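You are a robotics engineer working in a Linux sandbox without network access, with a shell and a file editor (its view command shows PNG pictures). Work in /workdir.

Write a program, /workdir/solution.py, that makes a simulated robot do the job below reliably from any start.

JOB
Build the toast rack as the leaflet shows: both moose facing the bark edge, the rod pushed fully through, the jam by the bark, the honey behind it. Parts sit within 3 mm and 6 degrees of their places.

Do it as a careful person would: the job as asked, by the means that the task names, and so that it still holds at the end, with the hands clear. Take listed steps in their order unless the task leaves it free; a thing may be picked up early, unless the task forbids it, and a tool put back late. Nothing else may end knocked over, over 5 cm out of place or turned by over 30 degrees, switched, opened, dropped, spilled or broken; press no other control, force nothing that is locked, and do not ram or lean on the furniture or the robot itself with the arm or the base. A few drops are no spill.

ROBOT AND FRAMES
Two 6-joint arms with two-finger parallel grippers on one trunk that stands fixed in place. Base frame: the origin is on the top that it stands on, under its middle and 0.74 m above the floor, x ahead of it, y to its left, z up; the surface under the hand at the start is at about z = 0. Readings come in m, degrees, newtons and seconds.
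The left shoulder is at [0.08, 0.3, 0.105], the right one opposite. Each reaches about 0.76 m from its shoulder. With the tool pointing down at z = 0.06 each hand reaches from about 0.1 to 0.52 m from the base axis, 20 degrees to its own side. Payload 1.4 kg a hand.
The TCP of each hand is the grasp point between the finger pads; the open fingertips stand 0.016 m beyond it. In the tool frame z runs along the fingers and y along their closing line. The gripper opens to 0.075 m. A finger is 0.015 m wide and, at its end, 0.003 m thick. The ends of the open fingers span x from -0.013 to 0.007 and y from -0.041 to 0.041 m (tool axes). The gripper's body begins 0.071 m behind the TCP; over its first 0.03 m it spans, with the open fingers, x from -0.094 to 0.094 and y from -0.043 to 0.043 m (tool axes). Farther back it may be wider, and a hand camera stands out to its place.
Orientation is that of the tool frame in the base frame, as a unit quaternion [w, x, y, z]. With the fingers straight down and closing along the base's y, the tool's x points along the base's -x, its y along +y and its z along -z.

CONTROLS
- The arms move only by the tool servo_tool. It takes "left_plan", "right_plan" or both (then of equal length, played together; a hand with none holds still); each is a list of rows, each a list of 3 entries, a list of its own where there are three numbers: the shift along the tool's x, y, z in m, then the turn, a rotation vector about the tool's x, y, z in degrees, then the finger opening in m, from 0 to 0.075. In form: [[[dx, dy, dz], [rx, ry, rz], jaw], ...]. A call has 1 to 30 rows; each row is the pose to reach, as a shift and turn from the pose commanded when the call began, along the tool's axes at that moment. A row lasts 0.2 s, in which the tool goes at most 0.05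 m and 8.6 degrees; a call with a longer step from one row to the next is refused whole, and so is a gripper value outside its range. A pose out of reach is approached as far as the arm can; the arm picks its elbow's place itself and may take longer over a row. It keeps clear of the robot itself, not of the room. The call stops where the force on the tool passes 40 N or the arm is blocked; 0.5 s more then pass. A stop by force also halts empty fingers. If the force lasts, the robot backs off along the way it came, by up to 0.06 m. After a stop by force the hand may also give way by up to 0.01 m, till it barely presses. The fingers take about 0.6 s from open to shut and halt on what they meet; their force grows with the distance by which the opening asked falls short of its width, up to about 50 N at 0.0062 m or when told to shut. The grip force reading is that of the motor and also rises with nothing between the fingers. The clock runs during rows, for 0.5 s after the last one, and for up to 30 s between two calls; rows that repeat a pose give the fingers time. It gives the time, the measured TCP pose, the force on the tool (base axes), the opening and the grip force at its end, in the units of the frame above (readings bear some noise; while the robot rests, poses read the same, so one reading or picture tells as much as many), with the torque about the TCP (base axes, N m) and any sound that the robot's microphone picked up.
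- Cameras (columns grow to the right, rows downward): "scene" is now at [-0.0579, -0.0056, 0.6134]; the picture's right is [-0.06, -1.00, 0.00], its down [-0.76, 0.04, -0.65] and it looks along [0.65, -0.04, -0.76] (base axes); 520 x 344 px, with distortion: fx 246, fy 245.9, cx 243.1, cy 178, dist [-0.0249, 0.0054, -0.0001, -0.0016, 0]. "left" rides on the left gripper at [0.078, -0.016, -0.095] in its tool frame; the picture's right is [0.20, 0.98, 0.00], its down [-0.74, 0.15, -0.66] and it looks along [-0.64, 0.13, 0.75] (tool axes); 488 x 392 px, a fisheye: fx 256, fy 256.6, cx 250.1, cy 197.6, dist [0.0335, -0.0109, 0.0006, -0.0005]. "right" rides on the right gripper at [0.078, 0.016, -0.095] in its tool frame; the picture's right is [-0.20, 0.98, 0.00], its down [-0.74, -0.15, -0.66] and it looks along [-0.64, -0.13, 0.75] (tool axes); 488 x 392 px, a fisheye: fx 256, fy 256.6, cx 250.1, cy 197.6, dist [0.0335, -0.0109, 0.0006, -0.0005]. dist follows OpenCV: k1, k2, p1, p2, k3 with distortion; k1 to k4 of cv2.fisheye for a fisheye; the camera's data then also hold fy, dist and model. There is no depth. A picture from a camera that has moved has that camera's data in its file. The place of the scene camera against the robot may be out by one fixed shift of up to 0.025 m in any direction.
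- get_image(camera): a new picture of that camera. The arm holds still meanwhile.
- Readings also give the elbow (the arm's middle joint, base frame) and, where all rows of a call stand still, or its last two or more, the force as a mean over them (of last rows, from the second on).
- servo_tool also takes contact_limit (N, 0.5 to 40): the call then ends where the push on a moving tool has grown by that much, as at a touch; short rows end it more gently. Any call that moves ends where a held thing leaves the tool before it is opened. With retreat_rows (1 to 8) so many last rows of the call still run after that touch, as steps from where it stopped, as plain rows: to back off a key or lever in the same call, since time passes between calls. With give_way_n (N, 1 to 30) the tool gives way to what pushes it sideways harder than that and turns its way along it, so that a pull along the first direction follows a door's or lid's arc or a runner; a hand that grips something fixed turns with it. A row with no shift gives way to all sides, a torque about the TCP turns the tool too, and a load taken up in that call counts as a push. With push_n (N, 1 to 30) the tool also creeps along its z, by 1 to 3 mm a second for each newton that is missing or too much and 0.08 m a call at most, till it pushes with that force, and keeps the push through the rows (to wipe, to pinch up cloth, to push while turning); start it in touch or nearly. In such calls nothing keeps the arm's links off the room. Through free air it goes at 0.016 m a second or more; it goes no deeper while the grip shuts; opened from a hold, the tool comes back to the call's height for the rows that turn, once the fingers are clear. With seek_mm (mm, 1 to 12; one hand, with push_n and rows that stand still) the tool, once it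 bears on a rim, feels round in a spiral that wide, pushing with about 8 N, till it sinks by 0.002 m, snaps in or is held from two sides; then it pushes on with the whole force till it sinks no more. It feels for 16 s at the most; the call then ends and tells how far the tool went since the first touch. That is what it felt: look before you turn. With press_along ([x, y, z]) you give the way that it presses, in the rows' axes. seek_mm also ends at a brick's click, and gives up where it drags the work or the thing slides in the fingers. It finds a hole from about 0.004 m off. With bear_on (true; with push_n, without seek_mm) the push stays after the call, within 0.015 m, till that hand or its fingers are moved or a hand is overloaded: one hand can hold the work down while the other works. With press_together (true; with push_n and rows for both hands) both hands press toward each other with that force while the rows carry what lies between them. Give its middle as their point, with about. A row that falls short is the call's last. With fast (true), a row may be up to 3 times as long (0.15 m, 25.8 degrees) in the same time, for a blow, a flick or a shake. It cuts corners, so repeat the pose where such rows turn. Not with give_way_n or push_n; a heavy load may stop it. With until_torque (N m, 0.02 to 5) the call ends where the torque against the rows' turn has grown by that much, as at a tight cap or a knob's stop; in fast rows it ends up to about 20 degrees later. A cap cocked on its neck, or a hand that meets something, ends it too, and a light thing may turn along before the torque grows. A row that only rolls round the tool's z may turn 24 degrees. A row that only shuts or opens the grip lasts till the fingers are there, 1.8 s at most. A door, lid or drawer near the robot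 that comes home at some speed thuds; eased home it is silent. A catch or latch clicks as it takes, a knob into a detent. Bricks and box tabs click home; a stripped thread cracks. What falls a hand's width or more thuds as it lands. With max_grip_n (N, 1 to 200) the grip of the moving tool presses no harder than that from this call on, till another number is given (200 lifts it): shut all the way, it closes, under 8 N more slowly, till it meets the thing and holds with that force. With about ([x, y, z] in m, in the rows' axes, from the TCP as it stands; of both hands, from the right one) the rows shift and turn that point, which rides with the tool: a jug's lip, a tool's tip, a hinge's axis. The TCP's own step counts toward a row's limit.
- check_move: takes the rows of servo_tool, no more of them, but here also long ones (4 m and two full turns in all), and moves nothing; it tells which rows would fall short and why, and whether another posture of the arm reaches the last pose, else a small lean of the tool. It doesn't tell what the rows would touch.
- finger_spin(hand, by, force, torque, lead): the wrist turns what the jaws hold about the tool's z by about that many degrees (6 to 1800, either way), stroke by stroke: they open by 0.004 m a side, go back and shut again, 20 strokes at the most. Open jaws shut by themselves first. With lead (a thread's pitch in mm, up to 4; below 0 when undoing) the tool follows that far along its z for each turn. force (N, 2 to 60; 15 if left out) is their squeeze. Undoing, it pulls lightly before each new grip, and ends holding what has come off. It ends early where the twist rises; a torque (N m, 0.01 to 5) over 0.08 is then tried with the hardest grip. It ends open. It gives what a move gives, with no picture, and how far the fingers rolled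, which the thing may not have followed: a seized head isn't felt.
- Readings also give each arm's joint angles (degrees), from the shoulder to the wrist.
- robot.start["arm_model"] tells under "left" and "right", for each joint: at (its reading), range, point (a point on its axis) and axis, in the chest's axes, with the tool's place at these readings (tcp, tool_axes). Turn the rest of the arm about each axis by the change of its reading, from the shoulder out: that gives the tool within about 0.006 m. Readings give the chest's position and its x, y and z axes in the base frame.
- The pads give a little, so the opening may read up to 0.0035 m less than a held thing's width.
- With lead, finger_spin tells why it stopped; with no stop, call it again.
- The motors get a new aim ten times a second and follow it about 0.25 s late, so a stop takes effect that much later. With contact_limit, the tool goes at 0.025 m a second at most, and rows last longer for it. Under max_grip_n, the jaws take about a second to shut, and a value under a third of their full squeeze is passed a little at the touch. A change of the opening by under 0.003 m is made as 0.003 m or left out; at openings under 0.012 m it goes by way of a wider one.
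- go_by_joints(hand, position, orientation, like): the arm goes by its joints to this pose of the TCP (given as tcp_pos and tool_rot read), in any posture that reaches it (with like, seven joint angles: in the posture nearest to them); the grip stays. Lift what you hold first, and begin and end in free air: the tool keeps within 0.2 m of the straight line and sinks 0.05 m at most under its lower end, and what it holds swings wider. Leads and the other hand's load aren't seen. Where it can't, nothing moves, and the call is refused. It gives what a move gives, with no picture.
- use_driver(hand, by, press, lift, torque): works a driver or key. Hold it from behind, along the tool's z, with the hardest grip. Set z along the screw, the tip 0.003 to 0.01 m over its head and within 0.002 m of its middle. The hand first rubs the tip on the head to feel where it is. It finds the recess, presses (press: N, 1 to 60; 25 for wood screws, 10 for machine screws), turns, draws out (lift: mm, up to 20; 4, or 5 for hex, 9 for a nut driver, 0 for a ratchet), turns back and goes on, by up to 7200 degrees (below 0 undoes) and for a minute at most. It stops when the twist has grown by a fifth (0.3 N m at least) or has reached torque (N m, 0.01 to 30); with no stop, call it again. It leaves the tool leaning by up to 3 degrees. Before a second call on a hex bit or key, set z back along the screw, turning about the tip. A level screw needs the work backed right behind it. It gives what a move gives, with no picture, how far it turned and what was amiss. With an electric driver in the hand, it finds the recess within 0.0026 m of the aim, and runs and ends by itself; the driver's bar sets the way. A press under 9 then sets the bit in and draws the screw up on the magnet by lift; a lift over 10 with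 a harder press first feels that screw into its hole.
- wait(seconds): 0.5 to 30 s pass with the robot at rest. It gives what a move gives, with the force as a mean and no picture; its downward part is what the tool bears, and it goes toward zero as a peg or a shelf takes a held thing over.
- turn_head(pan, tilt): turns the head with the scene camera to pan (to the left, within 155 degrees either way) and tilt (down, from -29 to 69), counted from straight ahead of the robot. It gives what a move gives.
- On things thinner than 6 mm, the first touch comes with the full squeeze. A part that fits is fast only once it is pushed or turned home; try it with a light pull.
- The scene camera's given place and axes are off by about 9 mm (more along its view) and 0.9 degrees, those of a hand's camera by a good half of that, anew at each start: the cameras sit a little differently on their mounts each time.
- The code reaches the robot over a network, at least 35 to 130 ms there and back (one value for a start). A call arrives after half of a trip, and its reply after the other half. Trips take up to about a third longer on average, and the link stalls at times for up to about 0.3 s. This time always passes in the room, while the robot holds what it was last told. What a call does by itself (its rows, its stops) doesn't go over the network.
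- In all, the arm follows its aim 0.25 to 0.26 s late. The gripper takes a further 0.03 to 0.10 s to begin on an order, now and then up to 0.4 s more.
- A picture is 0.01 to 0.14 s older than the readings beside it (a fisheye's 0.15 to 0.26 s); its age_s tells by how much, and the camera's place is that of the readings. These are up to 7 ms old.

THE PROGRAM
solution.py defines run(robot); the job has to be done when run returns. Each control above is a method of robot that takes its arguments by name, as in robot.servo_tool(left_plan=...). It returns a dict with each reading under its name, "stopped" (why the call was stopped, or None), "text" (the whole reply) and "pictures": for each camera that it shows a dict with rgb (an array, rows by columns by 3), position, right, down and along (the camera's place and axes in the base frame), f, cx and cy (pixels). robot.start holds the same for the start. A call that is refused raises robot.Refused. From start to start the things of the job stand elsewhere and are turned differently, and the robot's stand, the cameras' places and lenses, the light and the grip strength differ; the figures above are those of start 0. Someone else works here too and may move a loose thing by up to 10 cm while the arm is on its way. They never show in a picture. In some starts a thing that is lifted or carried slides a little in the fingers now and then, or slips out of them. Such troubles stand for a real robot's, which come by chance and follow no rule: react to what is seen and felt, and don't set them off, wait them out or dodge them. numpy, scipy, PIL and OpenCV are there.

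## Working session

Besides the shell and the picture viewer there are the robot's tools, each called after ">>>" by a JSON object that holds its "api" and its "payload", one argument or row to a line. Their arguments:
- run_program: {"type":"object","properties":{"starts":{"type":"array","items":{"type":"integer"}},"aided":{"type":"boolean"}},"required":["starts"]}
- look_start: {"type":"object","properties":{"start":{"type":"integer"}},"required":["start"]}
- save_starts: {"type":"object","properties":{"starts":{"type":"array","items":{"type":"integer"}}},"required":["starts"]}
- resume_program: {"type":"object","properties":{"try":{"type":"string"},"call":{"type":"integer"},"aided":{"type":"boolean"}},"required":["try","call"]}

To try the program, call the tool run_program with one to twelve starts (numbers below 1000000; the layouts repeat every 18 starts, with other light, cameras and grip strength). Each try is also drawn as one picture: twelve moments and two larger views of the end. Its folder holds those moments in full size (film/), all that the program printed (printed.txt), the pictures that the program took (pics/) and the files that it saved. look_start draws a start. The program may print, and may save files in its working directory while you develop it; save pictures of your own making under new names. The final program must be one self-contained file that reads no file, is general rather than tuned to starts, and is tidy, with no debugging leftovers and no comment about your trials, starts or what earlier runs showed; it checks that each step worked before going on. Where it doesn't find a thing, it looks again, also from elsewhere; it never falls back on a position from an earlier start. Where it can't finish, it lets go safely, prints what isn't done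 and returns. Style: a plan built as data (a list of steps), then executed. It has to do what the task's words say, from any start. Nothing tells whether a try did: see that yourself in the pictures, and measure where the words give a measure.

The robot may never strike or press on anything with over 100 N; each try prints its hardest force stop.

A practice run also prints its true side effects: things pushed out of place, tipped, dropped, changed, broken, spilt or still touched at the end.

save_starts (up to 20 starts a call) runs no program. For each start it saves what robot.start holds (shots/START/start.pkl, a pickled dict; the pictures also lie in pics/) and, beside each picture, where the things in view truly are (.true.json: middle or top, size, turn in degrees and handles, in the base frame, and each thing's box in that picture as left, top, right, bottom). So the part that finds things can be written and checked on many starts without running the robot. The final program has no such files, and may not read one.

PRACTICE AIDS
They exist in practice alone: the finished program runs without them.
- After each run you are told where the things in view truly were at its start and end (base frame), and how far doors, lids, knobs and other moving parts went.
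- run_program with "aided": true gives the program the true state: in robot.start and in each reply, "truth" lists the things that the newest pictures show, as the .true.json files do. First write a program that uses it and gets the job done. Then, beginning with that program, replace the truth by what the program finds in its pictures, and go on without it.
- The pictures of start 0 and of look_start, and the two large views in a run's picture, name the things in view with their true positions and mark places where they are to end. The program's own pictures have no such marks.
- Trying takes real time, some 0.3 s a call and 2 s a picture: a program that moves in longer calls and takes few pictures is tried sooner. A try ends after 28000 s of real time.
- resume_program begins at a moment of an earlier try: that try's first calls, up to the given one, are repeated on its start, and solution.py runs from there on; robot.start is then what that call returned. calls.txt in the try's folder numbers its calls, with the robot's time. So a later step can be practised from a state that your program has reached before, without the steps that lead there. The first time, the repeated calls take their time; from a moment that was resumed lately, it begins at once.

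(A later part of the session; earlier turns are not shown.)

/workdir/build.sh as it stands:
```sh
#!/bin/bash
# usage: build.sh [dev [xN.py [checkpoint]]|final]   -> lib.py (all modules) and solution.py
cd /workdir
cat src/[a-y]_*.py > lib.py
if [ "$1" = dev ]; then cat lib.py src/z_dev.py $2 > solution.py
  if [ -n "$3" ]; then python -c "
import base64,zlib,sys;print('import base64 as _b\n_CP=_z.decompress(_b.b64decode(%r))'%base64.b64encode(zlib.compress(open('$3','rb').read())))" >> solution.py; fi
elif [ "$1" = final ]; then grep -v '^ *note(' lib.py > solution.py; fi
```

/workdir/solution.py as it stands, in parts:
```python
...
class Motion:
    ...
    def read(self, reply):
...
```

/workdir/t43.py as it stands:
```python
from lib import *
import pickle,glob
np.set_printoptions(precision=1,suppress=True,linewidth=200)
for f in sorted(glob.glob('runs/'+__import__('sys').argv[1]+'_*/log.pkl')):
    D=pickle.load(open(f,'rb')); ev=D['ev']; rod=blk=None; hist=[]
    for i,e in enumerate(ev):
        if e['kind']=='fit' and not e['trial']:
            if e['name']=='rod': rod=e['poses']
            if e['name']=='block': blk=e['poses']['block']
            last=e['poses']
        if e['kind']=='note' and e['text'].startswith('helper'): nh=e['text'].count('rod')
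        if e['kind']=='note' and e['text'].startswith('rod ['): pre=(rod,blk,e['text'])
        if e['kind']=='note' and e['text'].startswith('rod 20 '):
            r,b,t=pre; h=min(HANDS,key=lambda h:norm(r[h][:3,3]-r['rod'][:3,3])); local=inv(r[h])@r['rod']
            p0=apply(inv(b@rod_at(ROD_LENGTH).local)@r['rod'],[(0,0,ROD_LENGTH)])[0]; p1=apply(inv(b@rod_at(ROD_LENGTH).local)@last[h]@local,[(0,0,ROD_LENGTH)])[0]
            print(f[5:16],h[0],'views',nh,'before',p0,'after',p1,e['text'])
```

```bash
cd /workdir && cp solution.py final_v2.py && python - <<'E'
import re
s=open('judge.py').read()
D='''D={
116:"347 22 -93|351 64 73 -4,343 -65 66 177,345 -39 76 177,346 -13 86 177,347 13 76 -3,349 39 66 -4,341 -91 73 -3|346 -19 44|324 120 45|384 117 45",
117:"339 203 -97|326 91 73 -7,342 219 66 -7,339 194 76 -7,336 168 86 173,333 142 76 -7,329 117 66 -7,346 245 73 -7|335 162 44|324 304 45|381 295 45",
118:"343 8 -72|331 48 73 18,371 -75 66 -162,363 -50 76 -162,355 -26 86 -162,347 0 76 18,339 24 66 17,378 -100 73 18|356 -31 44|287 92 45|342 110 45",
119:"315 115 -90|315 2 73 0,317 131 66 -1,316 106 76 0,316 80 86 180,315 54 76 0,315 28 66 180,316 157 73 0|316 74 44|288 212 45|346 213 45",
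120:"336 46 -94|340 88 73 -4,331 -41 66 176,333 -15 76 176,335 11 86 -4,336 37 76 176,338 62 66 175,329 -67 73 -4|335 5 44|315 145 45|372 142 45",
121:"331 14 -64|313 53 73 26,370 -63 66 -154,359 -40 76 -154,348 -17 86 -154,336 7 76 26,325 29 66 26,381 -87 73 26|350 -22 44|263 91 45|315 115 45",
122:"338 9 -88|338 51 73 2,343 -78 66 -178,342 -52 76 -178,341 -26 86 -178,340 0 76 2,339 26 66 2,344 -104 73 2|341 -32 44|306 105 45|365 107 45",
123:"306 121 -87|312 8 73 3,306 137 66 3,310 59 76 -177,309 85 86 -177,308 111 76 -177,311 33 66 -177,305 163 73 3|309 79 44|274 216 45|332 220 45",
124:"338 9 -84|335 51 73 6,348 -78 66 -174,346 -52 76 -174,343 -26 86 6,340 0 76 6,338 25 66 5,351 -104 73 6|343 -32 44|302 104 45|359 109 45",
125:"303 13 -92|306 56 73 -2,302 -74 66 178,303 -48 76 178,304 -22 86 178,304 4 76 -2,305 30 66 178,301 -100 73 -2|304 -28 44|279 112 45|336 110 45",
126:"340 -2 -85|337 40 73 5,349 -89 66 -175,347 -64 76 -175,344 -37 86 5,342 -12 76 5,340 14 66 5,351 -115 73 5|344 -43 44|304 92 45|362 98 45",
127:"275 168 -97|263 56 73 -7,278 184 66 -7,269 107 76 -7,272 133 86 173,276 159 76 173,266 82 66 173,282 211 73 -7|272 127 44|259 268 45|317 262 45",
}'''
s=re.sub(r'D=\{.*?\n\}',D,s,flags=re.S)
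open('judge.py','w').write(s)
E
python judge.py; ls runs/039_start118 runs/039_start118/pics | head -30; head -c 1500 runs/039_start118/calls.txt
```

```text
116 panel err 1.1 moose yaw [np.float64(-1.0), np.float64(0.0)] rod [  1.1 -41.   44. ] jam [-28.1  96.7  45. ] honey [32.  96.8 45. ]
117 panel err 1.0 moose yaw [np.float64(0.0), np.float64(0.0)] rod [  1.  -41.2  44. ] jam [-27.2  98.4  45. ] honey [30.5 96.4 45. ]
118 panel err 1.1 moose yaw [np.float64(0.0), np.float64(0.0)] rod [  0.3 -41.1  44. ] jam [-27.3  97.2  45. ] honey [30.6 97.3 45. ]
119 panel err 1.1 moose yaw [np.float64(0.0), np.float64(0.0)] rod [  1. -41.  44.] jam [-27.  97.  45.] honey [31. 98. 45.]
120 panel err 0.7 moose yaw [np.float64(0.0), np.float64(0.0)] rod [  1.9 -41.   44. ] jam [-27.9  97.3  45. ] honey [29.2 98.3 45. ]
121 panel err 1.2 moose yaw [np.float64(0.0), np.float64(0.0)] rod [  1.3 -40.7  44. ] jam [-27.4  99.   45. ] honey [29.9 97.8 45. ]
122 panel err 1.1 moose yaw [np.float64(0.0), np.float64(0.0)] rod [  1.6 -41.1  44. ] jam [-28.6  97.1  45. ] honey [30.4 97.  45. ]
123 panel err 1.0 moose yaw [np.float64(0.0), np.float64(0.0)] rod [  0.8 -42.1  44. ] jam [-27.   96.5  45. ] honey [31.1 97.5 45. ]
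124 panel err 0.9 moose yaw [np.float64(0.0), np.float64(0.0)] rod [  0.7 -41.3  44. ] jam [-25.9  98.2  45. ] honey [31.3 97.3 45. ]
125 panel err 1.3 moose yaw [np.float64(0.0), np.float64(0.0)] rod [  2.4 -40.9  44. ] jam [-27.4  98.1  45. ] honey [29.6 98.1 45. ]
126 panel err 1.0 moose yaw [np.float64(0.0), np.float64(0.0)] rod [  0.4 -41.2  44. ] jam [-27.7  96.8  45. ] honey [30.6 97.7 45. ]
127 panel err 1.3 moose yaw [np.float64(0.0), np.float64(0.0)] rod [  2.  -41.1  44. ] jam [-28.1  97.3  45. ] honey [30.2 98.4 45. ]
runs/039_start118:
calls.txt
film
film.png
pics
printed.txt
solution.py

runs/039_start118/pics:
000_left.json
000_left.png
000_right.json
000_right.png
000_scene.json
000_scene.png
006_left.json
006_left.png
009_left.json
009_left.png
013_right.json
013_right.png
016_right.json
016_right.png
021_left.json
021_left.png
025_left.json
025_left.png
028_left.json
028_left.png
033_left.json
1 1.8 s servo_tool
2 3.6 s servo_tool
3 6.2 s servo_tool
4 7.3 s wait
5 7.4 s get_image
6 8.7 s servo_tool
7 9.8 s wait
8 9.9 s get_image
9 12.6 s servo_tool
10 13.7 s wait
11 13.8 s get_image
12 15.1 s servo_tool
13 16.1 s wait
14 16.2 s get_image
15 18.7 s servo_tool
16 21.8 s servo_tool
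17 22.9 s wait
18 22.9 s get_image
19 28.5 s servo_tool
20 29.6 s wait
21 29.7 s get_image
22 32.4 s servo_tool
23 33.5 s wait
24 33.6 s get_image
25 40.2 s servo_tool
26 41.4 s wait
27 41.4 s get_image
28 44.1 s servo_tool
29 45.2 s wait
30 45.3 s get_image
31 49.1 s servo_tool
32 52.2 s servo_tool
33 53.3 s wait
34 53.4 s get_image
35 56.5 s servo_tool
36 57.6 s wait
37 57.7 s get_image
38 60.0 s servo_tool
39 61.1 s wait
40 61.2 s get_image
41 67.8 s servo_tool
42 69.0 s servo_tool
43 70.1 s wait
44 70.2 s get_image
45 72.5 s servo_tool
46 73.6 s wait
47 73.7 s get_image
48 77.3 s servo_tool
49 78.9 s servo_tool
50 80.0 s wait
51 80.1 s get_image
52 83.0 s servo_tool
53 84.0 s wait
54 84.1 s get_image
55 88.9 s servo_tool
56 90.0 s wait
57 90.1 s get_image
58 94.6 s servo_tool
59 96.1 s servo_tool
60 97.2 s wait
61 97.3 s get_image
62 99.7 s servo_tool
63 100.8 s wait
64 100.8 s get_image
65 105.3 s servo_tool
66 106.4 s wait
67 106.5 s get_image
68 117.6 s servo_tool
69 120.5 s servo_tool
70 121.7 s wait
71 121.7 s get_image
72 124.7 s servo_tool
73 125.8 s wait
74 125.9 s get_image
75 130.1 s servo_tool
76 131.1 s wait
77 131.2 s get_image
78 135.8 s servo_tool
79 136.9 s wait
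80 137.0
```

```bash
cd /workdir && sed -n 280,320p src/g_look.py; cat src/e_find.py
```

```text
            if self.fit_loose(name, self.last_seen[name]):
                return
        middle, tried = self.belief.pose("block")[1, 3], []
        near = [self.last_seen[name] * (1, 1, 0)] * 3 if name in self.last_seen else [None]
        for place in near + [(x, middle + y, 0) for y in (280, 100, 420, -100, -280) for x in (230, 430)]:
            pictures = self.album if place is None else self.close_views(place, 2, distance=(250, 420))
            spots = [spot for spot in coloured_spots(self.belief, pictures, PARTS[name]) if -430 < spot[1] - middle < 560]
            spots.sort(key=lambda spot: (sum(norm(spot - other) < 30 for other in tried), place is not None and norm(spot - place) > 150))
            for spot in spots[:3]:
                tried.append(spot)
                if self.fit_loose(name, spot):
                    return
        self.missing.add("block")
        raise Trouble(f"the {name} was not found")

    def fit_loose(self, name, near):
        """Looks closely at a place and fits a part near it, whichever way it lies."""
        pictures = self.close_views(near, 3, distance=(200, 380))
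        found = self.fit_best(name, pictures, (jar_guesses if name in JARS else flat_guesses)(self.belief, pictures, name, near))
        if found and name in JARS and lid_contrast(self.belief, pictures, name) < -0.1:
            self.belief.things[name].local = self.belief.things[name].local @ turn("x", 180)
        self.present()
        return found

    def fit_best(self, name, pictures, guesses):
        """Takes the guess that fits the pictures best, if one fits two of them well."""
        best = 0, None
        for place, sigma, bonus, about in guesses:
            trial = self.belief.copy()
            trial.put(name, *place, sigma, PARTS[name], about)
            shares = sorted(trial.observe(picture, name, 0.4) for picture in pictures)
            sunk = apply(trial.pose(name), PARTS[name].cloud)[:, 2].min() < -9
            if len(shares) > 1 and shares[-2] > 0.52 and shares[-1] > 0.6 and not sunk:
                best = max(best, (np.mean(shares[-3:]) + bonus, trial), key=lambda entry: entry[0])
        if best[1]:
            self.belief.adopt(best[1])
        self.present()
        return bool(best[1])

# ---------------------------------------------------------------- searching

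GRID = 3.0

# Where a part may be, the doubt about that in the axes of a pose in its frame, and a bonus for a likely place.
Guess = namedtuple("Guess", "place sigma bonus about", defaults=(0.0, np.eye(4)))


def sweep(belief, pictures, parts, attitudes, centre, extent):
    """Tries a group of shapes in each attitude all over a patch of the table; gives the best pose of each, best first."""
    margin = max(norm(apply(local, shape.corners), axis=1).max() for shape, local in parts) + 2 * GRID
    rim, half = int(margin / GRID), (np.broadcast_to(extent, 2) / GRID).astype(int)
    xs, ys = (centre[k] + GRID * np.arange(-half[k] - rim, half[k] + rim + 1) for k in (0, 1))
    floor = np.stack(np.meshgrid(xs, ys, [0.0], indexing="ij"), -1)[:, :, 0]
    scores = np.zeros((len(attitudes), *(2 * half + 1)), np.float32)
    rng = np.random.default_rng(0)
    for picture in pictures:
        camera = belief.camera(picture)
        back, eye = inv(camera), camera[:3, 3] - (*centre[:2], 0)
        ground, layers = apply(back, floor).astype(np.float32), {}
        logs = np.where(picture.clear[..., None], cv2.GaussianBlur(picture.logs, (0, 0), 0.8), np.nan)
        maps = [logs @ mix for mix in TONES]

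        def window(tone, cell):
            if (tone, cell[2]) not in layers:
                layers[tone, cell[2]] = sample(maps[tone], picture.project(ground + np.float32(back[:3, 2] * cell[2] * GRID)))
            return layers[tone, cell[2]][rim + cell[0]:, rim + cell[1]:][:scores.shape[1], :scores.shape[2]]

        for score, attitude in zip(scores, attitudes):
            for shape, local in parts:
                pose = attitude @ local
                outline = shape.outline(apply(inv(pose), [eye])[0])
                outline = subset(outline, rng.permutation(len(outline.points))[:max(35, 120 // len(parts))])
                inner, outer = (np.round(apply(pose, outline.points + outline.outward * depth) / GRID).astype(int)
                                for depth in (-GRID, GRID))
                for tone, a, b in zip(outline.tones, inner, outer):
                    score += np.fmin(np.fmax(window(tone, a) - window(tone, b), 0), 1) / len(inner) / len(parts)
    found = []
    for score, attitude in zip(scores, attitudes):
        i, j = np.unravel_index(score.argmax(), score.shape)
        found.append((score[i, j], shift(xs[rim + i], ys[rim + j]) @ attitude))
    return sorted(found, key=lambda entry: -entry[0])


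def likeness(belief, picture, shape, but=()):
    """At half size: how like a shape's colour the picture is where no known thing explains that, and how far known things are."""
    camera = belief.camera(picture)
    logs, clear = picture.logs[::2, ::2], picture.clear[::2, ::2] > 0
    rays = picture.rays(np.stack(np.indices(clear.shape)[::-1], -1) * 2.0) @ camera[:3, :3].T
    depths, alike = (column.reshape(clear.shape) for column in belief.sight(camera[:3, 3], rays.reshape(-1, 3), {shape.colour}, but))
    ground = camera[:3, 3] - rays * camera[2, 3] / np.minimum(rays[..., 2:], -1e-3)
    table = clear & (depths > 1000) & (np.abs(ground[..., 0] - 310) < 220) & (np.abs(ground[..., 1] - camera[1, 3]) < 450)
    tones = (logs - np.median(logs[table if table.sum() > 300 else clear], 0)) @ TONES.T
    like = tones[..., shape.colour] - (1.2 if isinstance(shape, Jar) else 0.75)
    if shape.colour != GREEN:
        like = np.minimum(like, 0.6 - tones[..., GREEN])
    return np.clip(like / 0.4, -1, 1).astype(np.float32) * (clear & ~alike), depths.astype(np.float32)


def coloured_spots(belief, pictures, shape):
    """Places on the table where a shape's colour shows, the largest first."""
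    spots = []
    for picture in pictures:
        like, camera = likeness(belief, picture, shape)[0], belief.camera(picture)
        _, _, stats, middles = cv2.connectedComponentsWithStats((cv2.blur(like, (2, 2)) > 0.2).astype(np.uint8))
        for area, middle in zip(stats[1:, cv2.CC_STAT_AREA] * 4, middles[1:] * 2):
            ray = camera[:3, :3] @ picture.rays(middle)
            length = (25 - camera[2, 3]) / min(ray[2], -0.01)
            if 0 < length < 650:
                spots.append((area * (length / picture.focal[0]) ** 2, camera[:3, 3] + ray * length))
    places = []
    for area, place in sorted(spots, key=lambda spot: -spot[0]):
        if area > 40 and 80 < place[0] < 560 and all(norm(place - other) > 35 for other in places):
            places.append(place)
    return places


def jar_guesses(belief, pictures, name, near):
    """Likely places of a jar that stands, leans or lies near a point."""
    standing = [shift(z=24.5 + z) for z in (0, 10, BLOCK_HEIGHT - WELL_DEPTH, BLOCK_HEIGHT)]
    leaning = [shift(z=z) @ turn("z", yaw) @ turn("x", 18) for yaw in range(0, 360, 30) for z in (30, 50)]
    tipped = [shift(z=z) @ turn("z", yaw) @ turn("x", tilt) for yaw in range(0, 360, 20) for tilt in (42, 66) for z in (32, 52)]
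    lying = [shift(z=21.5 + z) @ turn("z", yaw) @ turn("x", 90) for yaw in range(0, 360, 15) for z in (0, 10, 30)]
    for attitudes, degrees, bonus in ((standing, (1, 1), 0.04), (leaning, (5, 5), 0), (tipped, (7, 7), -0.02), (lying, (1.5, 6), 0)):
        for _, guess in sweep(belief, pictures, [(JARS[name], np.eye(4))], attitudes, near, 45)[:2]:
            yield Guess(Place(None, guess), spread(2.5, (*degrees, 0.1)), bonus)


def lid_contrast(belief, pictures, name):
    """How much more like a lid the believed top of a jar looks than its foot."""
    seam, pose, contrasts = JARS[name].seam, belief.pose(name), []
    bands = np.array([np.insert(RING * 21, 2, z, 1) for z in (20.5, -20.5)])
    for picture in pictures:
        camera = belief.camera(picture)
        ways, pixels = apply(pose, bands) - camera[:3, 3], picture.project(apply(inv(camera) @ pose, bands))
        depths = belief.sight(camera[:3, 3], unit(ways).reshape(-1, 3), set(), but=[name])[0].reshape(2, -1)
        facing = ((unit(ways) @ pose[:3, :2]) * RING).sum(-1) < -0.3
        shown = (facing & (depths > norm(ways, axis=-1)) & picture.within(picture.clear, pixels)).all(0)
        lid, foot = picture.tone(seam.tones[:len(RING)], pixels)
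        contrasts += list((foot - lid)[shown] * seam.outward[0, 2])
    return np.median(contrasts or [0])


def pose_score(belief, pictures, name):
    """A function that tells how well poses of a part cover its colour and follow its edges in the pictures."""
    shape, flat = PARTS[name], isinstance(PARTS[name], Prism)
    core = core_of(shape)
    rim, ways = (np.insert(column, 1, 0, 1) for column in along(shape.polygon, 9.0)) if flat else (core, core * 0 + (0, 0, 1))
    scenes = [(picture, belief.camera(picture), *likeness(belief, picture, shape, but=[name])) for picture in pictures]

    def score(poses, blur):
        total, weights = np.zeros((2, len(poses)))
        for picture, camera, like, depths in scenes:
            seen = (inv(camera) @ poses).astype(np.float32)
            across = seen[:, None, :3, 1] if flat else unit(seen[:, None, :3, 3])
            outward = np.cross(across, np.float32(ways) @ seen[:, :3, :3].swapaxes(1, 2)) * (3.5 if flat else 8)
            edge, middle = (apply(seen, points).astype(np.float32) for points in (rim, core))
            tone = np.where(picture.clear, cv2.GaussianBlur(picture.logs @ TONES[shape.colour], (0, 0), blur * 1.5), np.nan)
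            inner, *outer = (sample(tone, picture.project(edge + outward * side)) for side in ((-1, 1) if flat else (0, -1, 1)))
            contrast = np.nan_to_num(np.clip(inner - np.max(outer, 0), -0.3, 0.8))
            cover = sample(cv2.GaussianBlur(np.maximum(like, 0.4 * like), (0, 0), blur), picture.project(middle) / 2)
            shown = lambda points: sample(depths, picture.project(points) / 2) > norm(points, axis=-1) - 4
            facing = np.abs((unit(seen[:, :3, 3]) * seen[:, :3, 1 if flat else 2]).sum(1))
            weight = 0.85 * facing + 0.15 if flat else np.sqrt(np.maximum(1 - facing ** 2, 0))
            total += ((cover * shown(middle)).mean(1) / 4 + (contrast * shown(edge)).mean(1)) * weight / len(scenes)
            weights += weight / len(scenes)
        return total / (weights + 0.05) ** 0.6
    return score


def core_of(shape):
    """Points that fill the middle plane of a panel, or lie along the axis of a round part."""
    core = np.mgrid[-39:40:7, :1, -11:120:7].reshape(3, -1).T if isinstance(shape, Prism) else np.outer(np.arange(-21, 170, 5), (0, 0, 1))
    return core[shape.distance(core) < -1]


def climb(score, poses, shape, sigma, about):
    """Improves the best of many poses by ever smaller random steps about a point; gives the best that differ, with their scores."""
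    rng, core = np.random.default_rng(0), core_of(shape)
    scores = np.concatenate([score(some, 2.5) for some in np.array_split(poses, len(poses) // 2000 + 1)])
    for step, count in zip(np.geomspace(1, 0.08, 18), np.linspace(60, 12, 18).astype(int)):
        twists = rng.normal(size=(count, 24, 6)) * sigma * step * (np.arange(24) > 0)[:, None]
        trials = poses[np.argsort(-scores)[:count], None] @ about @ from_twist(twists.reshape(-1, 6)).reshape(count, 24, 4, 4) @ inv(about)
        scores = score(trials.reshape(-1, 4, 4), max(2.5 * step, 0.6)).reshape(count, -1)
        poses, scores = trials[np.arange(count), scores.argmax(1)], scores.max(1)
    found = []
    for k in np.argsort(-scores):
        if all(norm(apply(poses[k], core)[:, None] - apply(other, core), axis=-1).min(1).max() > 8 for _, other in found):
            found.append((scores[k], poses[k]))
    return found[:2]


def free_search(belief, suits, shape, near):
    """Poses of a panel or the rod near a point that score well and cut through nothing: lying, upright or any way."""
    rng, count = np.random.default_rng(0), 16000
    cells = np.moveaxis(np.mgrid[-200:200:4, -200:200:4, -20:160:4], 0, -1) + near * (1, 1, 0)
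    room, core = belief.distance(cells), core_of(shape)
    centre, found = shift(*core.mean(0)), []

    def score(poses, blur):
        index = np.clip(np.round((apply(poses, core) - cells[0, 0, 0]) / 4).astype(int), 0, np.subtract(room.shape, 1))
        return suits(poses, blur) + np.clip((room[tuple(np.moveaxis(index, -1, 0))] + 1) / 6, -1, 0).mean(1)

    families = [(turn("x", 90), 4, (3, 40)), (frame(belief.pose("block")[:3, :3]), 10, (30, 90)),
                (turn("z", rng.uniform(0, 180, count)), 10, (20, 55)), (np.eye(4), 90, (10, 80))]
    for attitude, degrees, heights in families:
        places = near * (1, 1, 0) + rng.uniform((-45, -45, heights[0]), (45, 45, heights[1]), (count, 3))
        spins = turn("y", rng.uniform(0, 360, count)) @ turn("z", rng.choice((0, 180), count))
        poses = frame(origin=places) @ attitude @ from_twist(rng.normal(size=(count, 6)) * spread(0, degrees)) @ spins @ inv(centre)
        found += climb(score, poses, shape, spread(7, 12), centre)
    return sorted(found, key=lambda entry: -entry[0])


def flat_guesses(belief, pictures, name, near):
    """Likely places of a panel or the rod near a point: loose, or in a hole, where a panel may lean."""
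    shape, suits = PARTS[name], pose_score(belief, pictures, name)
    found = free_search(belief, suits, shape, near)
    if shape is ROD:
        found += [(score, pose @ shift(z=ROD_LENGTH) @ turn("x", 180)) for score, pose in found]
        holes = [rod_at(depth) for depth in range(20, 175, 8)]
    else:
        holes = [Place(parent, hole @ turn("z", flip) @ turn("x", lean)) for flip in (0, 180) for lean in (0, -4, 4, -8, 8)
                 for parent, row in (("block", SLOTS), *((board, SEATS) for board in PACKING)) for hole in row]
    for score, pose in found:
        yield Guess(Place(None, pose), spread(2.5, (3, 3, 0.1 if shape is ROD else 3)), (score - found[0][0]) / 2)
    poses = np.array([belief.pose(hole.parent) @ hole.local for hole in holes])
    scores = suits(poses, 1.0) * (norm((apply(poses, [shape.middle])[:, 0] - near)[:, :2], axis=1) < 90)
    for k in np.argsort(-scores)[:4]:
        if scores[k] > max(0.7 * found[0][0], 0):
            yield Guess(holes[k], spread((0.7, 0.7, 4), (1, 1, 0.5)) if shape is ROD else spread((0.7, 0.7, 1), (2, 1, 0.5)), 0.04)


def held_guesses(belief, pictures, name):
    """Likely places of a part in a hand: as it was, or slid and swung between the fingers."""
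    shape, hand, local = PARTS[name], belief.things[name].parent, belief.things[name].local
    yield Guess(Place(hand, local), spread((4, 0.4, 4), (0.4, 6, 0.4)), 0.05, inv(local))
    others = turn("y", np.arange(-90, 91, 20)) @ local
    if name not in JARS:
        x, z, angle = np.random.default_rng(0).uniform((-90, -90, -150), (90, 90, 150), (40000, 3)).T
        others = shift(z=8) @ turn("y", angle) @ shift(x, 0, z - 8) @ local
        others = belief.pose(hand) @ others[shape.distance(apply(inv(others), [(0, 0, 8)])[:, 0]) < 6]
        found = climb(pose_score(belief, pictures, name), others, shape, spread((4, 0, 4), (0, 7, 0)), frame(local[:3, :3].T, shape.middle))
        others = [inv(belief.pose(hand)) @ pose for _, pose in found]
    for other in others:
        yield Guess(Place(hand, other), spread((4, 0.4, 4), (0.4, 6, 0.4)), 0.0, inv(other))
```

```bash
cd /workdir && cat x0.py src/z_dev.py && ./build.sh dev x0.py
```

```text
# ================================================================ DEV ONLY
import pickle as _pk, time as _time, traceback as _tb, zlib as _z
np.set_printoptions(precision=1, suppress=True, linewidth=200)
FORCE_CORNER = 0; DROPS = {}; UNTIL = None
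_LOG = []; _EV = []; _JOB = []; _T0 = _time.process_time(); _ARM = []
class _Rec:
    def __init__(s, robot): s._r = robot; s.start = robot.start; s.Refused = robot.Refused; _LOG.append(('start', {}, robot.start))
    def __getattr__(s, name):
        def call(**k):
            r = getattr(s._r, name)(**k); _LOG.append((name, k, r))
            if r.get('stopped') or any('out of reach' in a for a in r): note('STOP', (r.get('stopped') or '')[15:75], [a for a in r if 'reach' in a])
            return r
        return call
def note(*a):
    t = ' '.join(str(np.round(x, 2)) if isinstance(x, float) else str(x) for x in a); _EV.append(dict(kind='note', n=len(_LOG) - 1, text=t))
_print = print
def print(*a): note(*a); _print(len(_LOG) - 1, *a)
say = print
_pi = Picture.__init__
def _pinit(s, *a): _pi(s, *a); s.n = len(_LOG) - 1
Picture.__init__ = _pinit
_fo = fit_outline; _last = {}
def fit_outline(picture, shape, pose, cov, visible, guess=None):
    f = _fo(picture, shape, pose, cov, visible, guess); now = pose @ from_twist(f.twist)
    o = visible(picture.outline(shape, now), f.twist); d = dict(fit=tuple(f), pose=now, maha=f.twist @ np.linalg.solve(cov, f.twist), sd=np.sqrt(np.diag(cov)))
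    if len(o.points):
        px, n = picture.trace(o, now); off, found = picture.edges(px, n, o.tones, 2.0); d.update(px=px.astype('f4'), off=off.astype('f4'), found=found)
    _last.clear(); _last.update(d); return f
_ob = Belief.observe
def _observe(s, picture, name, *a, **k):
    ok = _ob(s, picture, name, *a, **k); _EV.append(dict(_last, kind='fit', n=len(_LOG) - 1, pic=picture.n, hand=picture.hand, name=name, ok=ok, joints=picture.joints, gap=picture.gaps, trial=s is not _JOB[0].belief,
        poses={t: s.pose(t) for t in [name, *HANDS]})); return ok
Belief.observe = _observe
def _state(j):
    b = j.belief; shapes = {id(v): k for k, v in globals().items() if isinstance(v, Solid)}
    th = {n: (t.parent, t.local, n if n in JARS else shapes.get(id(t.shape)), t.rows) for n, t in b.things.items()}
    keep = {k: v for k, v in j.__dict__.items() if k not in ('robot', 'arms', 'belief', 'album', 'reply', 'rng', 'grip')}
    g = getattr(j, 'grip', None)
    return _pk.loads(_pk.dumps(dict(things=th, cov=b.cov, errors=b.errors, joints=b.joints, attrs=keep, grip=g and (*g[:4], g.place and tuple(g.place)), start={k: _START[0][k] for k in ('arm_model', 'chest position')})))
def _dump(j, tag): _pk.dump(_state(j), open(f'cp_{tag}_{len(_LOG) - 1}.pkl', 'wb'))
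_fl = Finder.fit_loose
def _fit_loose(j, name, near):
    cv = j.close_views; pictures = cv(near, 3, distance=(200, 380)); j.close_views = lambda *a, **k: pictures
    e = dict(kind='loose', n=len(_LOG) - 1, name=name, near=near, pics=[(p.n, p.hand, p.joints, p.gaps) for p in pictures]); del j.close_views; e['state'] = _state(j); _EV.append(e)
    j.close_views = lambda *a, **k: pictures
    try: e['ok'] = _fl(j, name, near)
    finally: del j.close_views
    e['pose'] = j.belief.pose(name) if e['ok'] else None
    note('loose', name, near, e['ok'], *([j.belief.middle(name), e['pose'][:3, 1], e['pose'][:3, 2], j.belief.things[name].parent] if e['ok'] else [])); return e['ok']
Finder.fit_loose = _fit_loose
def _save():
    job = _JOB[0] if _JOB else None
    state = dict(errors=job.belief.errors, poses={t: job.belief.pose(t) for t in job.belief.things}) if job else {}
    _pk.dump(dict(log=_LOG, ev=_EV, state=state), open('log.pkl', 'wb')); _print('cpu', round(_time.process_time() - _T0), 'calls', len(_LOG), 'time', round(max(e[2].get('time', 0) for e in _LOG)))
_START = []; _bi = Builder.__init__
def _binit(j, robot):
    _JOB.append(j)
    if '_CP' not in globals(): _START.append(robot.start); return _bi(j, robot)
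    S = _pk.loads(_CP); _START.append(S['start']); j.stroke = []; j.last_seen = {}; j.missing = set(); j.calibrated = set(HANDS); j.surveyed = set(HANDS); S['attrs'].pop('floor', 0)
    j.__dict__.update(S['attrs']); j.robot = robot; j.album = deque(maxlen=20); j.rng = np.random.default_rng(0)
    g = S.get('grip'); j.misgrips = deque(maxlen=6); j.grip = g and Grip(*g[:3], g[3] if len(g) > 4 else 32.0, g[-1] and Place(*g[-1]))
    j.arms = {h: Arm(S['start'], h) for h in HANDS}; b = j.belief = Belief(j.arms); b.cov, b.errors, b.joints = S['cov'], S['errors'], S['joints']
    b.things = {n: Thing(p, l, JARS.get(s) or globals().get(s or ''), r) for n, (p, l, s, r) in S['things'].items()}; j.missing |= PARTS.keys() - b.things.keys(); j.moved = True; j.rest()
Builder.__init__ = _binit
class _Halt(Exception): pass
def _wrap(number, step):
    def action(j, *a):
        n = len(_LOG); _ARM[:] = [number]; step.action(j, *a)
        if len(_LOG) > n: _dump(j, f'step{number}')
        if number == UNTIL: raise _Halt
    return step._replace(action=action)
PLAN = [_wrap(*e) for e in enumerate(PLAN)]
_lw = Handler.lower; _lowered = []
def _lower(j, hand, place, aside, corner):
    name = j.held[hand]
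    if FORCE_CORNER and name not in JARS and not corner: corner = j.free_corner(hand, place, 0)
    _lw(j, hand, place, aside, corner)
Handler.lower = _lower
_rec = Builder.recover
def _recover(j, t): _dump(j, 'trouble'); _rec(j, t)
Builder.recover = _recover
_fw = Motion.follow
def _follow(j, hand, joints, **options):
    """DROPS: step number -> share of the carry after which the fingers let go."""
    import sys
    if j.held[hand] and _ARM and _ARM[0] in DROPS and sys._getframe(1).f_code.co_name == 'travel':
        k = max(1, int(len(joints) * DROPS.pop(_ARM[0]))); name, j.held[hand] = j.held[hand], None
        _fw(j, hand, joints[:k]); j.set_gap(hand, j.gap[hand] + 14); j.robot.wait(seconds=1.0); j.set_gap(hand, 0.0); j.held[hand] = name; say('DROP', name, j.belief.middle(name)); j.read(j.reply)
    return _fw(j, hand, joints, **options)
Motion.follow = _follow
_run = run
def run(robot):
    try: (globals().get('experiment') or _run)(_Rec(robot))
    except _Halt: pass
    except Exception: _print(_tb.format_exc()[-1500:])
    finally: _save()
```

>>> {"api": "run_program", "payload": {
  "starts": [118,121]
}}

```text
start 118: the program ran to its end; ended at 787 s after 483 calls; force stops 0; side effects: none; picture: runs/040_start118/film.png
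truly, at the start (base frame, m): slotted maple block middle [0.343, 0.008, 0.017], turned -72.0 degrees; moose end panel middle [0.357, 0.348, 0.065], turned -91.0 degrees; small fir divider middle [0.353, -0.216, 0.058], turned -88.0 degrees; medium fir divider middle [0.438, -0.213, 0.068], turned -88.0 degrees; tall fir divider middle [0.439, 0.23, 0.078], turned -91.0 degrees; medium fir divider middle [0.442, -0.329, 0.068], turned -88.0 degrees; small fir divider middle [0.358, -0.332, 0.058], turned -88.0 degrees; moose end panel middle [0.354, 0.232, 0.065], turned -91.0 degrees; brass tie rod middle [0.256, -0.278, 0.027], turned -88.0 degrees; mini jam jar middle [0.157, 0.266, 0.025], turned -161.0 degrees; mini honey jar middle [0.273, 0.407, 0.035], turned -129.0 degrees; fir parts board middle [0.35, -0.274, 0.014], turned -88.0 degrees; moose parts board middle [0.351, 0.291, 0.013], turned -91.0 degrees; leaflet middle [0.599, 0.009, 0.133], turned -88.0 degrees; cracker pack middle [0.28, -0.637, 0.011], turned -88.0 degrees; marshmallow pack middle [0.18, -0.653, 0.012], turned -94.0 degrees
truly, at the end (base frame, m): slotted maple block middle [0.343, 0.008, 0.017], turned -72.0 degrees; moose end panel middle [0.332, 0.048, 0.073], turned 18.0 degrees; small fir divider middle [0.371, -0.075, 0.066], turned -162.0 degrees; medium fir divider middle [0.363, -0.05, 0.076], turned -162.0 degrees; tall fir divider middle [0.355, -0.025, 0.086], turned -162.0 degrees; medium fir divider middle [0.347, 0.0, 0.076], turned 18.0 degrees; small fir divider middle [0.339, 0.024, 0.066], turned 18.0 degrees; moose end panel middle [0.379, -0.1, 0.073], turned 18.0 degrees; brass tie rod middle [0.357, -0.031, 0.044], turned -72.0 degrees; mini jam jar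 middle [0.287, 0.092, 0.045], turned -124.0 degrees; mini honey jar middle [0.342, 0.11, 0.045], turned -102.0 degrees; fir parts board middle [0.35, -0.274, 0.014], turned -88.0 degrees; moose parts board middle [0.351, 0.291, 0.013], turned -91.0 degrees; cracker pack middle [0.28, -0.637, 0.011], turned -88.0 degrees; marshmallow pack middle [0.18, -0.653, 0.012], turned -94.0 degrees; milk chocolate middle [0.095, -0.655, 0.008], turned -87.0 degrees
483 The toast rack is built.
cpu 70 calls 484 time 787

start 121: the program ran to its end; ended at 683 s after 417 calls; force stops 0; side effects: none; picture: runs/040_start121/film.png
truly, at the start (base frame, m): slotted maple block middle [0.332, 0.011, 0.017], turned -64.0 degrees; moose end panel middle [0.34, 0.351, 0.065], turned -90.0 degrees; small fir divider middle [0.33, -0.216, 0.058], turned -86.0 degrees; medium fir divider middle [0.415, -0.21, 0.068], turned -86.0 degrees; tall fir divider middle [0.426, 0.235, 0.078], turned -90.0 degrees; medium fir divider middle [0.422, -0.326, 0.068], turned -86.0 degrees; small fir divider middle [0.337, -0.331, 0.058], turned -86.0 degrees; moose end panel middle [0.341, 0.235, 0.065], turned -90.0 degrees; brass tie rod middle [0.235, -0.28, 0.027], turned -86.0 degrees; mini jam jar middle [0.264, 0.204, 0.035], turned -145.0 degrees; mini honey jar middle [0.383, 0.31, 0.035], turned -177.0 degrees; moose parts board middle [0.336, 0.293, 0.013], turned -90.0 degrees; fir parts board middle [0.329, -0.274, 0.014], turned -86.0 degrees; leaflet middle [0.6, 0.004, 0.133], turned -95.0 degrees; cracker pack middle [0.28, -0.637, 0.011], turned -88.0 degrees; marshmallow pack middle [0.18, -0.653, 0.012], turned -94.0 degrees
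truly, at the end (base frame, m): slotted maple block middle [0.332, 0.011, 0.017], turned -64.0 degrees; moose end panel middle [0.314, 0.05, 0.073], turned 25.0 degrees; small fir divider middle [0.371, -0.066, 0.066], turned -154.0 degrees; medium fir divider middle [0.36, -0.043, 0.076], turned -155.0 degrees; tall fir divider middle [0.348, -0.02, 0.086], turned -154.0 degrees; medium fir divider middle [0.337, 0.004, 0.076], turned 26.0 degrees; small fir divider middle [0.325, 0.027, 0.066], turned 26.0 degrees; moose end panel middle [0.382, -0.09, 0.073], turned 26.0 degrees; brass tie rod middle [0.351, -0.025, 0.044], turned -64.0 degrees; mini jam jar middle [0.264, 0.086, 0.045], turned -130.0 degrees; mini honey jar middle [0.316, 0.113, 0.045], turned 78.0 degrees; fir parts board middle [0.329, -0.274, 0.014], turned -86.0 degrees; moose parts board middle [0.336, 0.293, 0.013], turned -90.0 degrees; cracker pack middle [0.28, -0.637, 0.011], turned -88.0 degrees; marshmallow pack middle [0.18, -0.653, 0.012], turned -94.0 degrees; brown pizza box left back ear middle [0.276, -0.752, 0.002], turned to 0.0 degrees (shut 90.0, open 0.0)
truly, parts that move: brown pizza box left back ear turns from 90 (shut) to 0 (open) degrees: 0 at the start, 0 to 0 on the way, 0 at the end
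417 The toast rack is built.
cpu 61 calls 418 time 683
```

```bash
cd /workdir && python show.py 040_start118 notes 0 160; python show.py 040_start121 notes 310 400; python t43.py 040; cat show.py
```

```text
68 # loose jam [153.  269.6  25. ] False
68 # loose jam [141.2 311.1  25. ] False
77 # loose jam [556.5 149.3  25. ] False
89 # loose jam [159.4 269.4  25. ] True [160.6 265.2  24.3] [-0.  1. -0.] [0. 0. 1.] None
98 # loose honey [272.8 403.5  25. ] True [276.3 406.6  34. ] [0. 1. 0.] [ 0. -0.  1.] None
98 # take first moose 1 left [ 0.  0. 49.] [ 0.2  0.  -1. ] 6.0 block
102 # before ['first moose']
105 # at ['first moose'] [-2.2 -1.6  0.6  0.5 -0.2 -0.1]
108 # at ['first moose'] [-1.4 -1.   1.9  0.2 -0.1 -0.2]
109 # shut 5.0
113 # way in ['block', 'first moose']
116 # hover 0 0 [-0.5 -1.4  0.3  0.2 -0.3 -0. ]
119 # hover 0 0 [-0.4  1.2 -1.6  0.4 -0.2 -0. ]
122 # hover 0 0 [-0.5 -0.8  0.7  0.   0.1  0. ]
125 # hover 0 0 [-0.  -0.2  0.  -0.2  0.2 -0.3]
126 # down 13.24 [0.6, 0.6, 4.1]
126 # height 0.76
130 # placed first moose ['first moose'] [ 0.1 -0.   0.7 -0.1  0.1  0. ]
130 # take second small fir 1 right [ 0.  0. 70.] [ 0.3  0.  -1. ] 6.0 block
135 # before ['second small fir']
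138 # at ['second small fir'] [ 1.8 -0.7 -0.5  0.   0.1  0. ]
139 # shut 5.0
143 # way in ['block', 'second small fir']
146 # hover 0 0 [-0.3  0.3 -0.1 -0.4  0.1  0.1]
147 # STOP 11 (right hand): the force on the tool changed by as much as []
147 # down 13.31 [0.0, -1.1, 0.7]
147 # height 0.69
151 # placed second small fir ['second small fir'] [ 0.1 -0.3 -0.6 -0.1  0.2  0.3]
151 # take first small fir 1 right [ 0.  0. 46.] [-0.4  0.  -0.9] 6.0 block
155 # before ['first small fir']
158 # at ['first small fir'] [ 0.6 -0.8  0.4  0.  -0.2  0. ]
159 # shut 5.2
313 # helper ['block', 'second moose', 'rod', 'block', 'second moose', 'rod']
316 # rod [ 1.3  1.2 -0.8 -0.4  0.4 -0. ]
319 # rod [ 1.7 -0.1  0.5 -0.3  0.  -0. ]
322 # rod [-0.1  0.   1.1  0.2  0.2 -0.1]
326 # rod 20 19.72 [2.2, -0.5, -1.1]
329 # rod 50 50.27 [1.3, 0.3, -0.3]
332 # rod 82 82.1 [1.7, -0.9, -0.3]
335 # rod 115 113.62 [1.3, 0.3, -0.8]
339 # left ['rod'] [  0.5   0.  -57.9   0.1   0.3   0. ]
347 # push 6.0 [ 2.2 -1.2  3.2]
352 # pushed ['rod'] [-0.9  0.5  0.2  0.1  0.1  0. ]
355 # pushed ['rod', 'rod'] [-0.4  1.8  0.5 -0.5 -0.3  0. ]
355 # take jam 0.76 left [ 0.  0. 20.] [ 0.  0. -1.] 42.6 block
360 # before ['jam']
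363 # at ['jam'] [1.9 0.2 0.4 0.2 0.1 0.1]
364 # shut 41.3
369 # way in ['block', 'jam']
372 # hover 0 0 [-0.1  1.6  0.9  0.3  0.1  0. ]
375 # hover 0 0 [-0.1  0.4 -1.3  0.1 -0.1  0.1]
376 # STOP 6 (left hand): the force on the tool changed by as much as w []
376 # down 2.64 [0.0, 1.2, 1.9]
377 # STOP 2 (left hand): it sank and bears again, or is held from two  []
377 # height -1.13
381 # placed jam ['jam'] [-0.  -0.1 -1.5 -0.9  0.7  0. ]
381 # take honey 0.8 left [ 0.  0. 20.] [-0.  0. -1.] 42.6 block
385 # before ['honey']
388 # at ['honey'] [-0.3 -0.4  2.2 -0.   0.   0.1]
389 # shut 41.0
394 # way in ['block', 'honey']
397 # hover 0 0 [ 0.7 -0.8  0.3 -0.1 -0.  -0.2]
398 # down 15.37 [-0.2, -0.4, -0.1]
398 # height -1.37
040_start11 r views 2 before [-0.3 -0.9 -6.3] after [ 0.  -2.5 18.3] rod 20 18.28 [1.8, -0.2, -0.9]
040_start12 r views 2 before [-0.1  0.1 -4.9] after [-0.4 -0.3 19.7] rod 20 19.72 [2.2, -0.5, -1.1]
"""show.py RUN [list A B] | [pics n1 n2 ..] """
import sys,pickle,numpy as np,cv2,glob
np.set_printoptions(precision=1,suppress=True,linewidth=220)
def load(run): return pickle.load(open(glob.glob(f'/workdir/runs/{run}*/log.pkl' if 'start' not in run else f'/workdir/runs/{run}/log.pkl')[0],'rb'))
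def listing(D,a=0,b=10**9,only=None):
    for e in D['ev']:
        if a<=e['n']<=b:
            if e['kind']=='note': print(e['n'],'#',e['text'])
            elif e['kind']=='fit' and only!='notes' and not (only=='bad' and e['ok']): f=e['fit']; print(e['n'],f"p{e['pic']}",e['hand'][0],e['name'],'ok' if e['ok'] else 'NO',f[2],f"{f[3]:.2f} m{e['maha']:.0f}",f[0]*[1,1,1,57.3,57.3,57.3])
def image(D,n,s=1.5,crop=None,marks=True):
    p=list(D['log'][n][2]['pictures'].values())[0]; im=(255*(p['rgb'][:,:,::-1]/255.)**0.7).astype(np.uint8); im=cv2.resize(im,None,fx=s,fy=s,interpolation=cv2.INTER_CUBIC)
    last={}
    for e in D['ev']:
        if e['kind']=='fit' and e['pic']==n and 'px' in e: last[e['name']]=e
    for e in last.values() if marks else []:
        for x,o,f in zip(e['px'],e['off'],e['found']):
            c=((0,255,0) if e['ok'] else (0,255,255)) if f and abs(o)<.9 else (0,0,255)
            cv2.circle(im,tuple(np.round((x+.5)*s-.5).astype(int).tolist()),1 if s>2 else 0,c,-1 if s>2 else 2)
    im=np.ascontiguousarray(im[::-1,::-1])
    if crop: im=np.ascontiguousarray(im[int(crop[1]*s):int(crop[3]*s),int(crop[0]*s):int(crop[2]*s)])
    cv2.putText(im,str(n),(5,22),0,0.7,(0,255,255),2); return im
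def sheet(ims,cols,out='/workdir/v/a.png'):
    ims=list(ims)
    while len(ims)%cols: ims.append(ims[0]*0)
    cv2.imwrite(out,np.vstack([np.hstack(ims[r*cols:r*cols+cols]) for r in range(len(ims)//cols)]))
def allpics(D,a=0,b=10**9): return [i for i,e in enumerate(D['log']) if e[0]=='get_image' and a<=i<=b]
if __name__=='__main__':
    D=load(sys.argv[1]); m=sys.argv[2]; a=[int(x) for x in sys.argv[3:]]
    if m in('list','notes','bad'): listing(D,*a,only=m)
    elif m=='range': ids=allpics(D,*a); c=3 if len(ids)<=6 else 4 if len(ids)<=12 else 5; sheet([image(D,n,{3:1.2,4:.9,5:.75}[c]) for n in ids],c)
    elif m=='pics': c=min(len(a),2 if len(a)<=4 else 3); sheet([image(D,n,{1:2.5,2:1.7,3:1.2}[c]) for n in a],c)
def state(D):
    S=D['state']; print({k:(tuple(np.round(v[:3,3]).astype(int).tolist()),round(float(np.degrees(np.arctan2(v[1,0],v[0,0]))),1)) for k,v in S['poses'].items() if 'b' in k or k in('jam','honey')})
    with np.printoptions(precision=2): print(np.hstack([S['errors']['left'],S['errors']['right']])); print({h:v*[1,1,1,57.3,57.3,57.3] for h,v in S['mounts'].items()})
```

```bash
cd /workdir && python show.py 040_start118 list 66 90 | grep -v ' block \| moose \| fir ' | head -90; python show.py 040_start118 range 50 90
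```

```text
67 p61 r rod ok 29 0.97 m0 [ 1.   0.1 -0.6  0.1  0.1 -0. ]
67 p64 r rod ok 87 0.86 m0 [-0.2 -0.4  0.1  0.4 -0.1 -0. ]
67 p67 r rod ok 56 0.60 m5 [-0.7 -0.2 -0.3 -0.4 -0.1  0. ]
67 p30 l leaflet ok 92 0.98 m1 [ 5.6 -2.7 -0.8  0.1  0.  -0.2]
67 p37 r leaflet ok 89 0.91 m11 [-0.6 10.1 -0.8  0.4  0.   0.3]
67 p44 r leaflet ok 51 0.89 m8 [-5.1  4.5 -3.1  0.3  0.7 -0. ]
67 p51 l leaflet ok 89 1.00 m7 [-2.1 -4.2 -2.2  0.1  0.3 -0.3]
67 p57 l leaflet ok 84 0.91 m2 [-1.1 -1.9  0.6 -0.1 -0.1 -0.5]
67 p64 r leaflet ok 58 1.00 m2 [ 1.6 -2.7 -0.1 -0.2 -0.1 -0.1]
68 # loose jam [153.  269.6  25. ] False
68 # loose jam [141.2 311.1  25. ] False
77 p71 l jam NO 0 0.00 m0 [0. 0. 0. 0. 0. 0.]
77 p74 l jam NO 0 0.00 m0 [0. 0. 0. 0. 0. 0.]
77 p77 l jam NO 0 0.00 m0 [0. 0. 0. 0. 0. 0.]
77 p71 l jam NO 3 0.25 m3 [-1.8 -5.7  0.1  0.3 -0.  -0.3]
77 p74 l jam NO 0 0.00 m26 [  6.5 -15.4   8.5  -0.8  -0.8  -0.4]
77 p77 l jam NO 0 0.00 m0 [0. 0. 0. 0. 0. 0.]
77 p71 l jam NO 11 0.79 m2 [ 1.5  2.4 -1.5  6.2  0.   0.1]
77 p74 l jam NO 8 0.53 m1 [-0.7  0.2 -0.1  3.8  1.3 -0. ]
77 p77 l jam NO 0 0.00 m6 [ 0.1  3.9 -1.7 11.   1.6  0. ]
77 p71 l jam NO 18 0.16 m15 [ -4.7  -3.1   0.1 -12.3  12.7  -0.1]
77 p74 l jam NO 6 0.10 m4 [-0.7 -0.8  0.2  0.3 -9.8 -0. ]
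77 p77 l jam NO 10 0.14 m1 [-2.4  0.2 -0.   1.3 -4.4  0.1]
77 p71 l jam NO 0 0.00 m0 [0. 0. 0. 0. 0. 0.]
77 p74 l jam NO 0 0.00 m0 [0. 0. 0. 0. 0. 0.]
77 p77 l jam NO 0 0.00 m0 [0. 0. 0. 0. 0. 0.]
77 p71 l jam NO 0 0.00 m0 [0. 0. 0. 0. 0. 0.]
77 p74 l jam NO 0 0.00 m0 [0. 0. 0. 0. 0. 0.]
77 p77 l jam NO 0 0.00 m0 [0. 0. 0. 0. 0. 0.]
77 p71 l jam NO 11 0.18 m1 [-1.  -0.5  2.4 -0.5 -0.3 -0. ]
77 p74 l jam NO 18 0.20 m8 [-4.3  3.3 -4.2 -1.4  6.2 -0. ]
77 p77 l jam NO 10 0.16 m4 [ 1.2  0.8  0.6 -0.9 11.8  0.1]
77 p71 l jam NO 9 0.60 m22 [14.8  5.7  2.9 -0.2  1.6  0.3]
77 p74 l jam NO 9 0.47 m6 [ 7.9  0.2  0.2 -1.   2.4  0.1]
77 p77 l jam NO 10 0.45 m4 [ 4.5  1.3 -3.8  0.2 -4.6  0.1]
77 # loose jam [556.5 149.3  25. ] False
89 p86 l jam ok 74 0.76 m5 [-2.8 -1.4 -0.3 -0.3  2.1 -0. ]
89 p89 l jam ok 80 0.83 m1 [ 0.2  0.1 -0.3 -0.1  0.3 -0. ]
89 p86 l jam ok 71 0.73 m13 [ 2.1  1.  -8.8  0.4  1.  -0. ]
89 p89 l jam ok 77 0.82 m5 [ 1.   0.7 -1.1 -0.6  1.1 -0. ]
89 p86 l jam ok 74 0.79 m20 [ -1.4  -1.2  -5.2 -20.2   0.9  -0. ]
89 p89 l jam ok 76 0.83 m1 [-0.2  0.6 -0.5 -0.3  0.1 -0. ]
89 p86 l jam ok 48 0.62 m6 [-2.2 -2.1 -4.4 -3.7  6.2 -0. ]
89 p89 l jam ok 44 0.63 m2 [-0.2  0.2 -0.3 -0.7 -0.8 -0. ]
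89 p86 l jam ok 39 0.63 m0 [-0.4 -1.  -0.2  2.5  0.8 -0. ]
89 p89 l jam ok 39 0.62 m5 [-0.8 -0.2 -0.9 -3.3 -0.2 -0.1]
89 p86 l jam ok 43 0.67 m3 [ 0.7  1.9 -3.6  1.2 -4.1  0. ]
89 p89 l jam NO 27 0.40 m7 [ 1.3 -0.5  0.8 -0.2 -1.1 -0. ]
89 p86 l jam NO 39 0.38 m2 [ 0.3  0.2  2.6 -0.8 -4.3  0. ]
89 p89 l jam ok 44 0.44 m6 [  1.2  -0.9   2.6  -0.5 -12.5   0. ]
89 p86 l jam NO 39 0.37 m2 [ 1.2  0.2 -2.6 -1.2  3.2  0.1]
89 p89 l jam ok 42 0.43 m1 [-0.3 -1.6 -1.9 -0.6  0.7 -0. ]
89 # loose jam [159.4 269.4  25. ] True [160.6 265.2  24.3] [-0.  1. -0.] [0. 0. 1.] None
```

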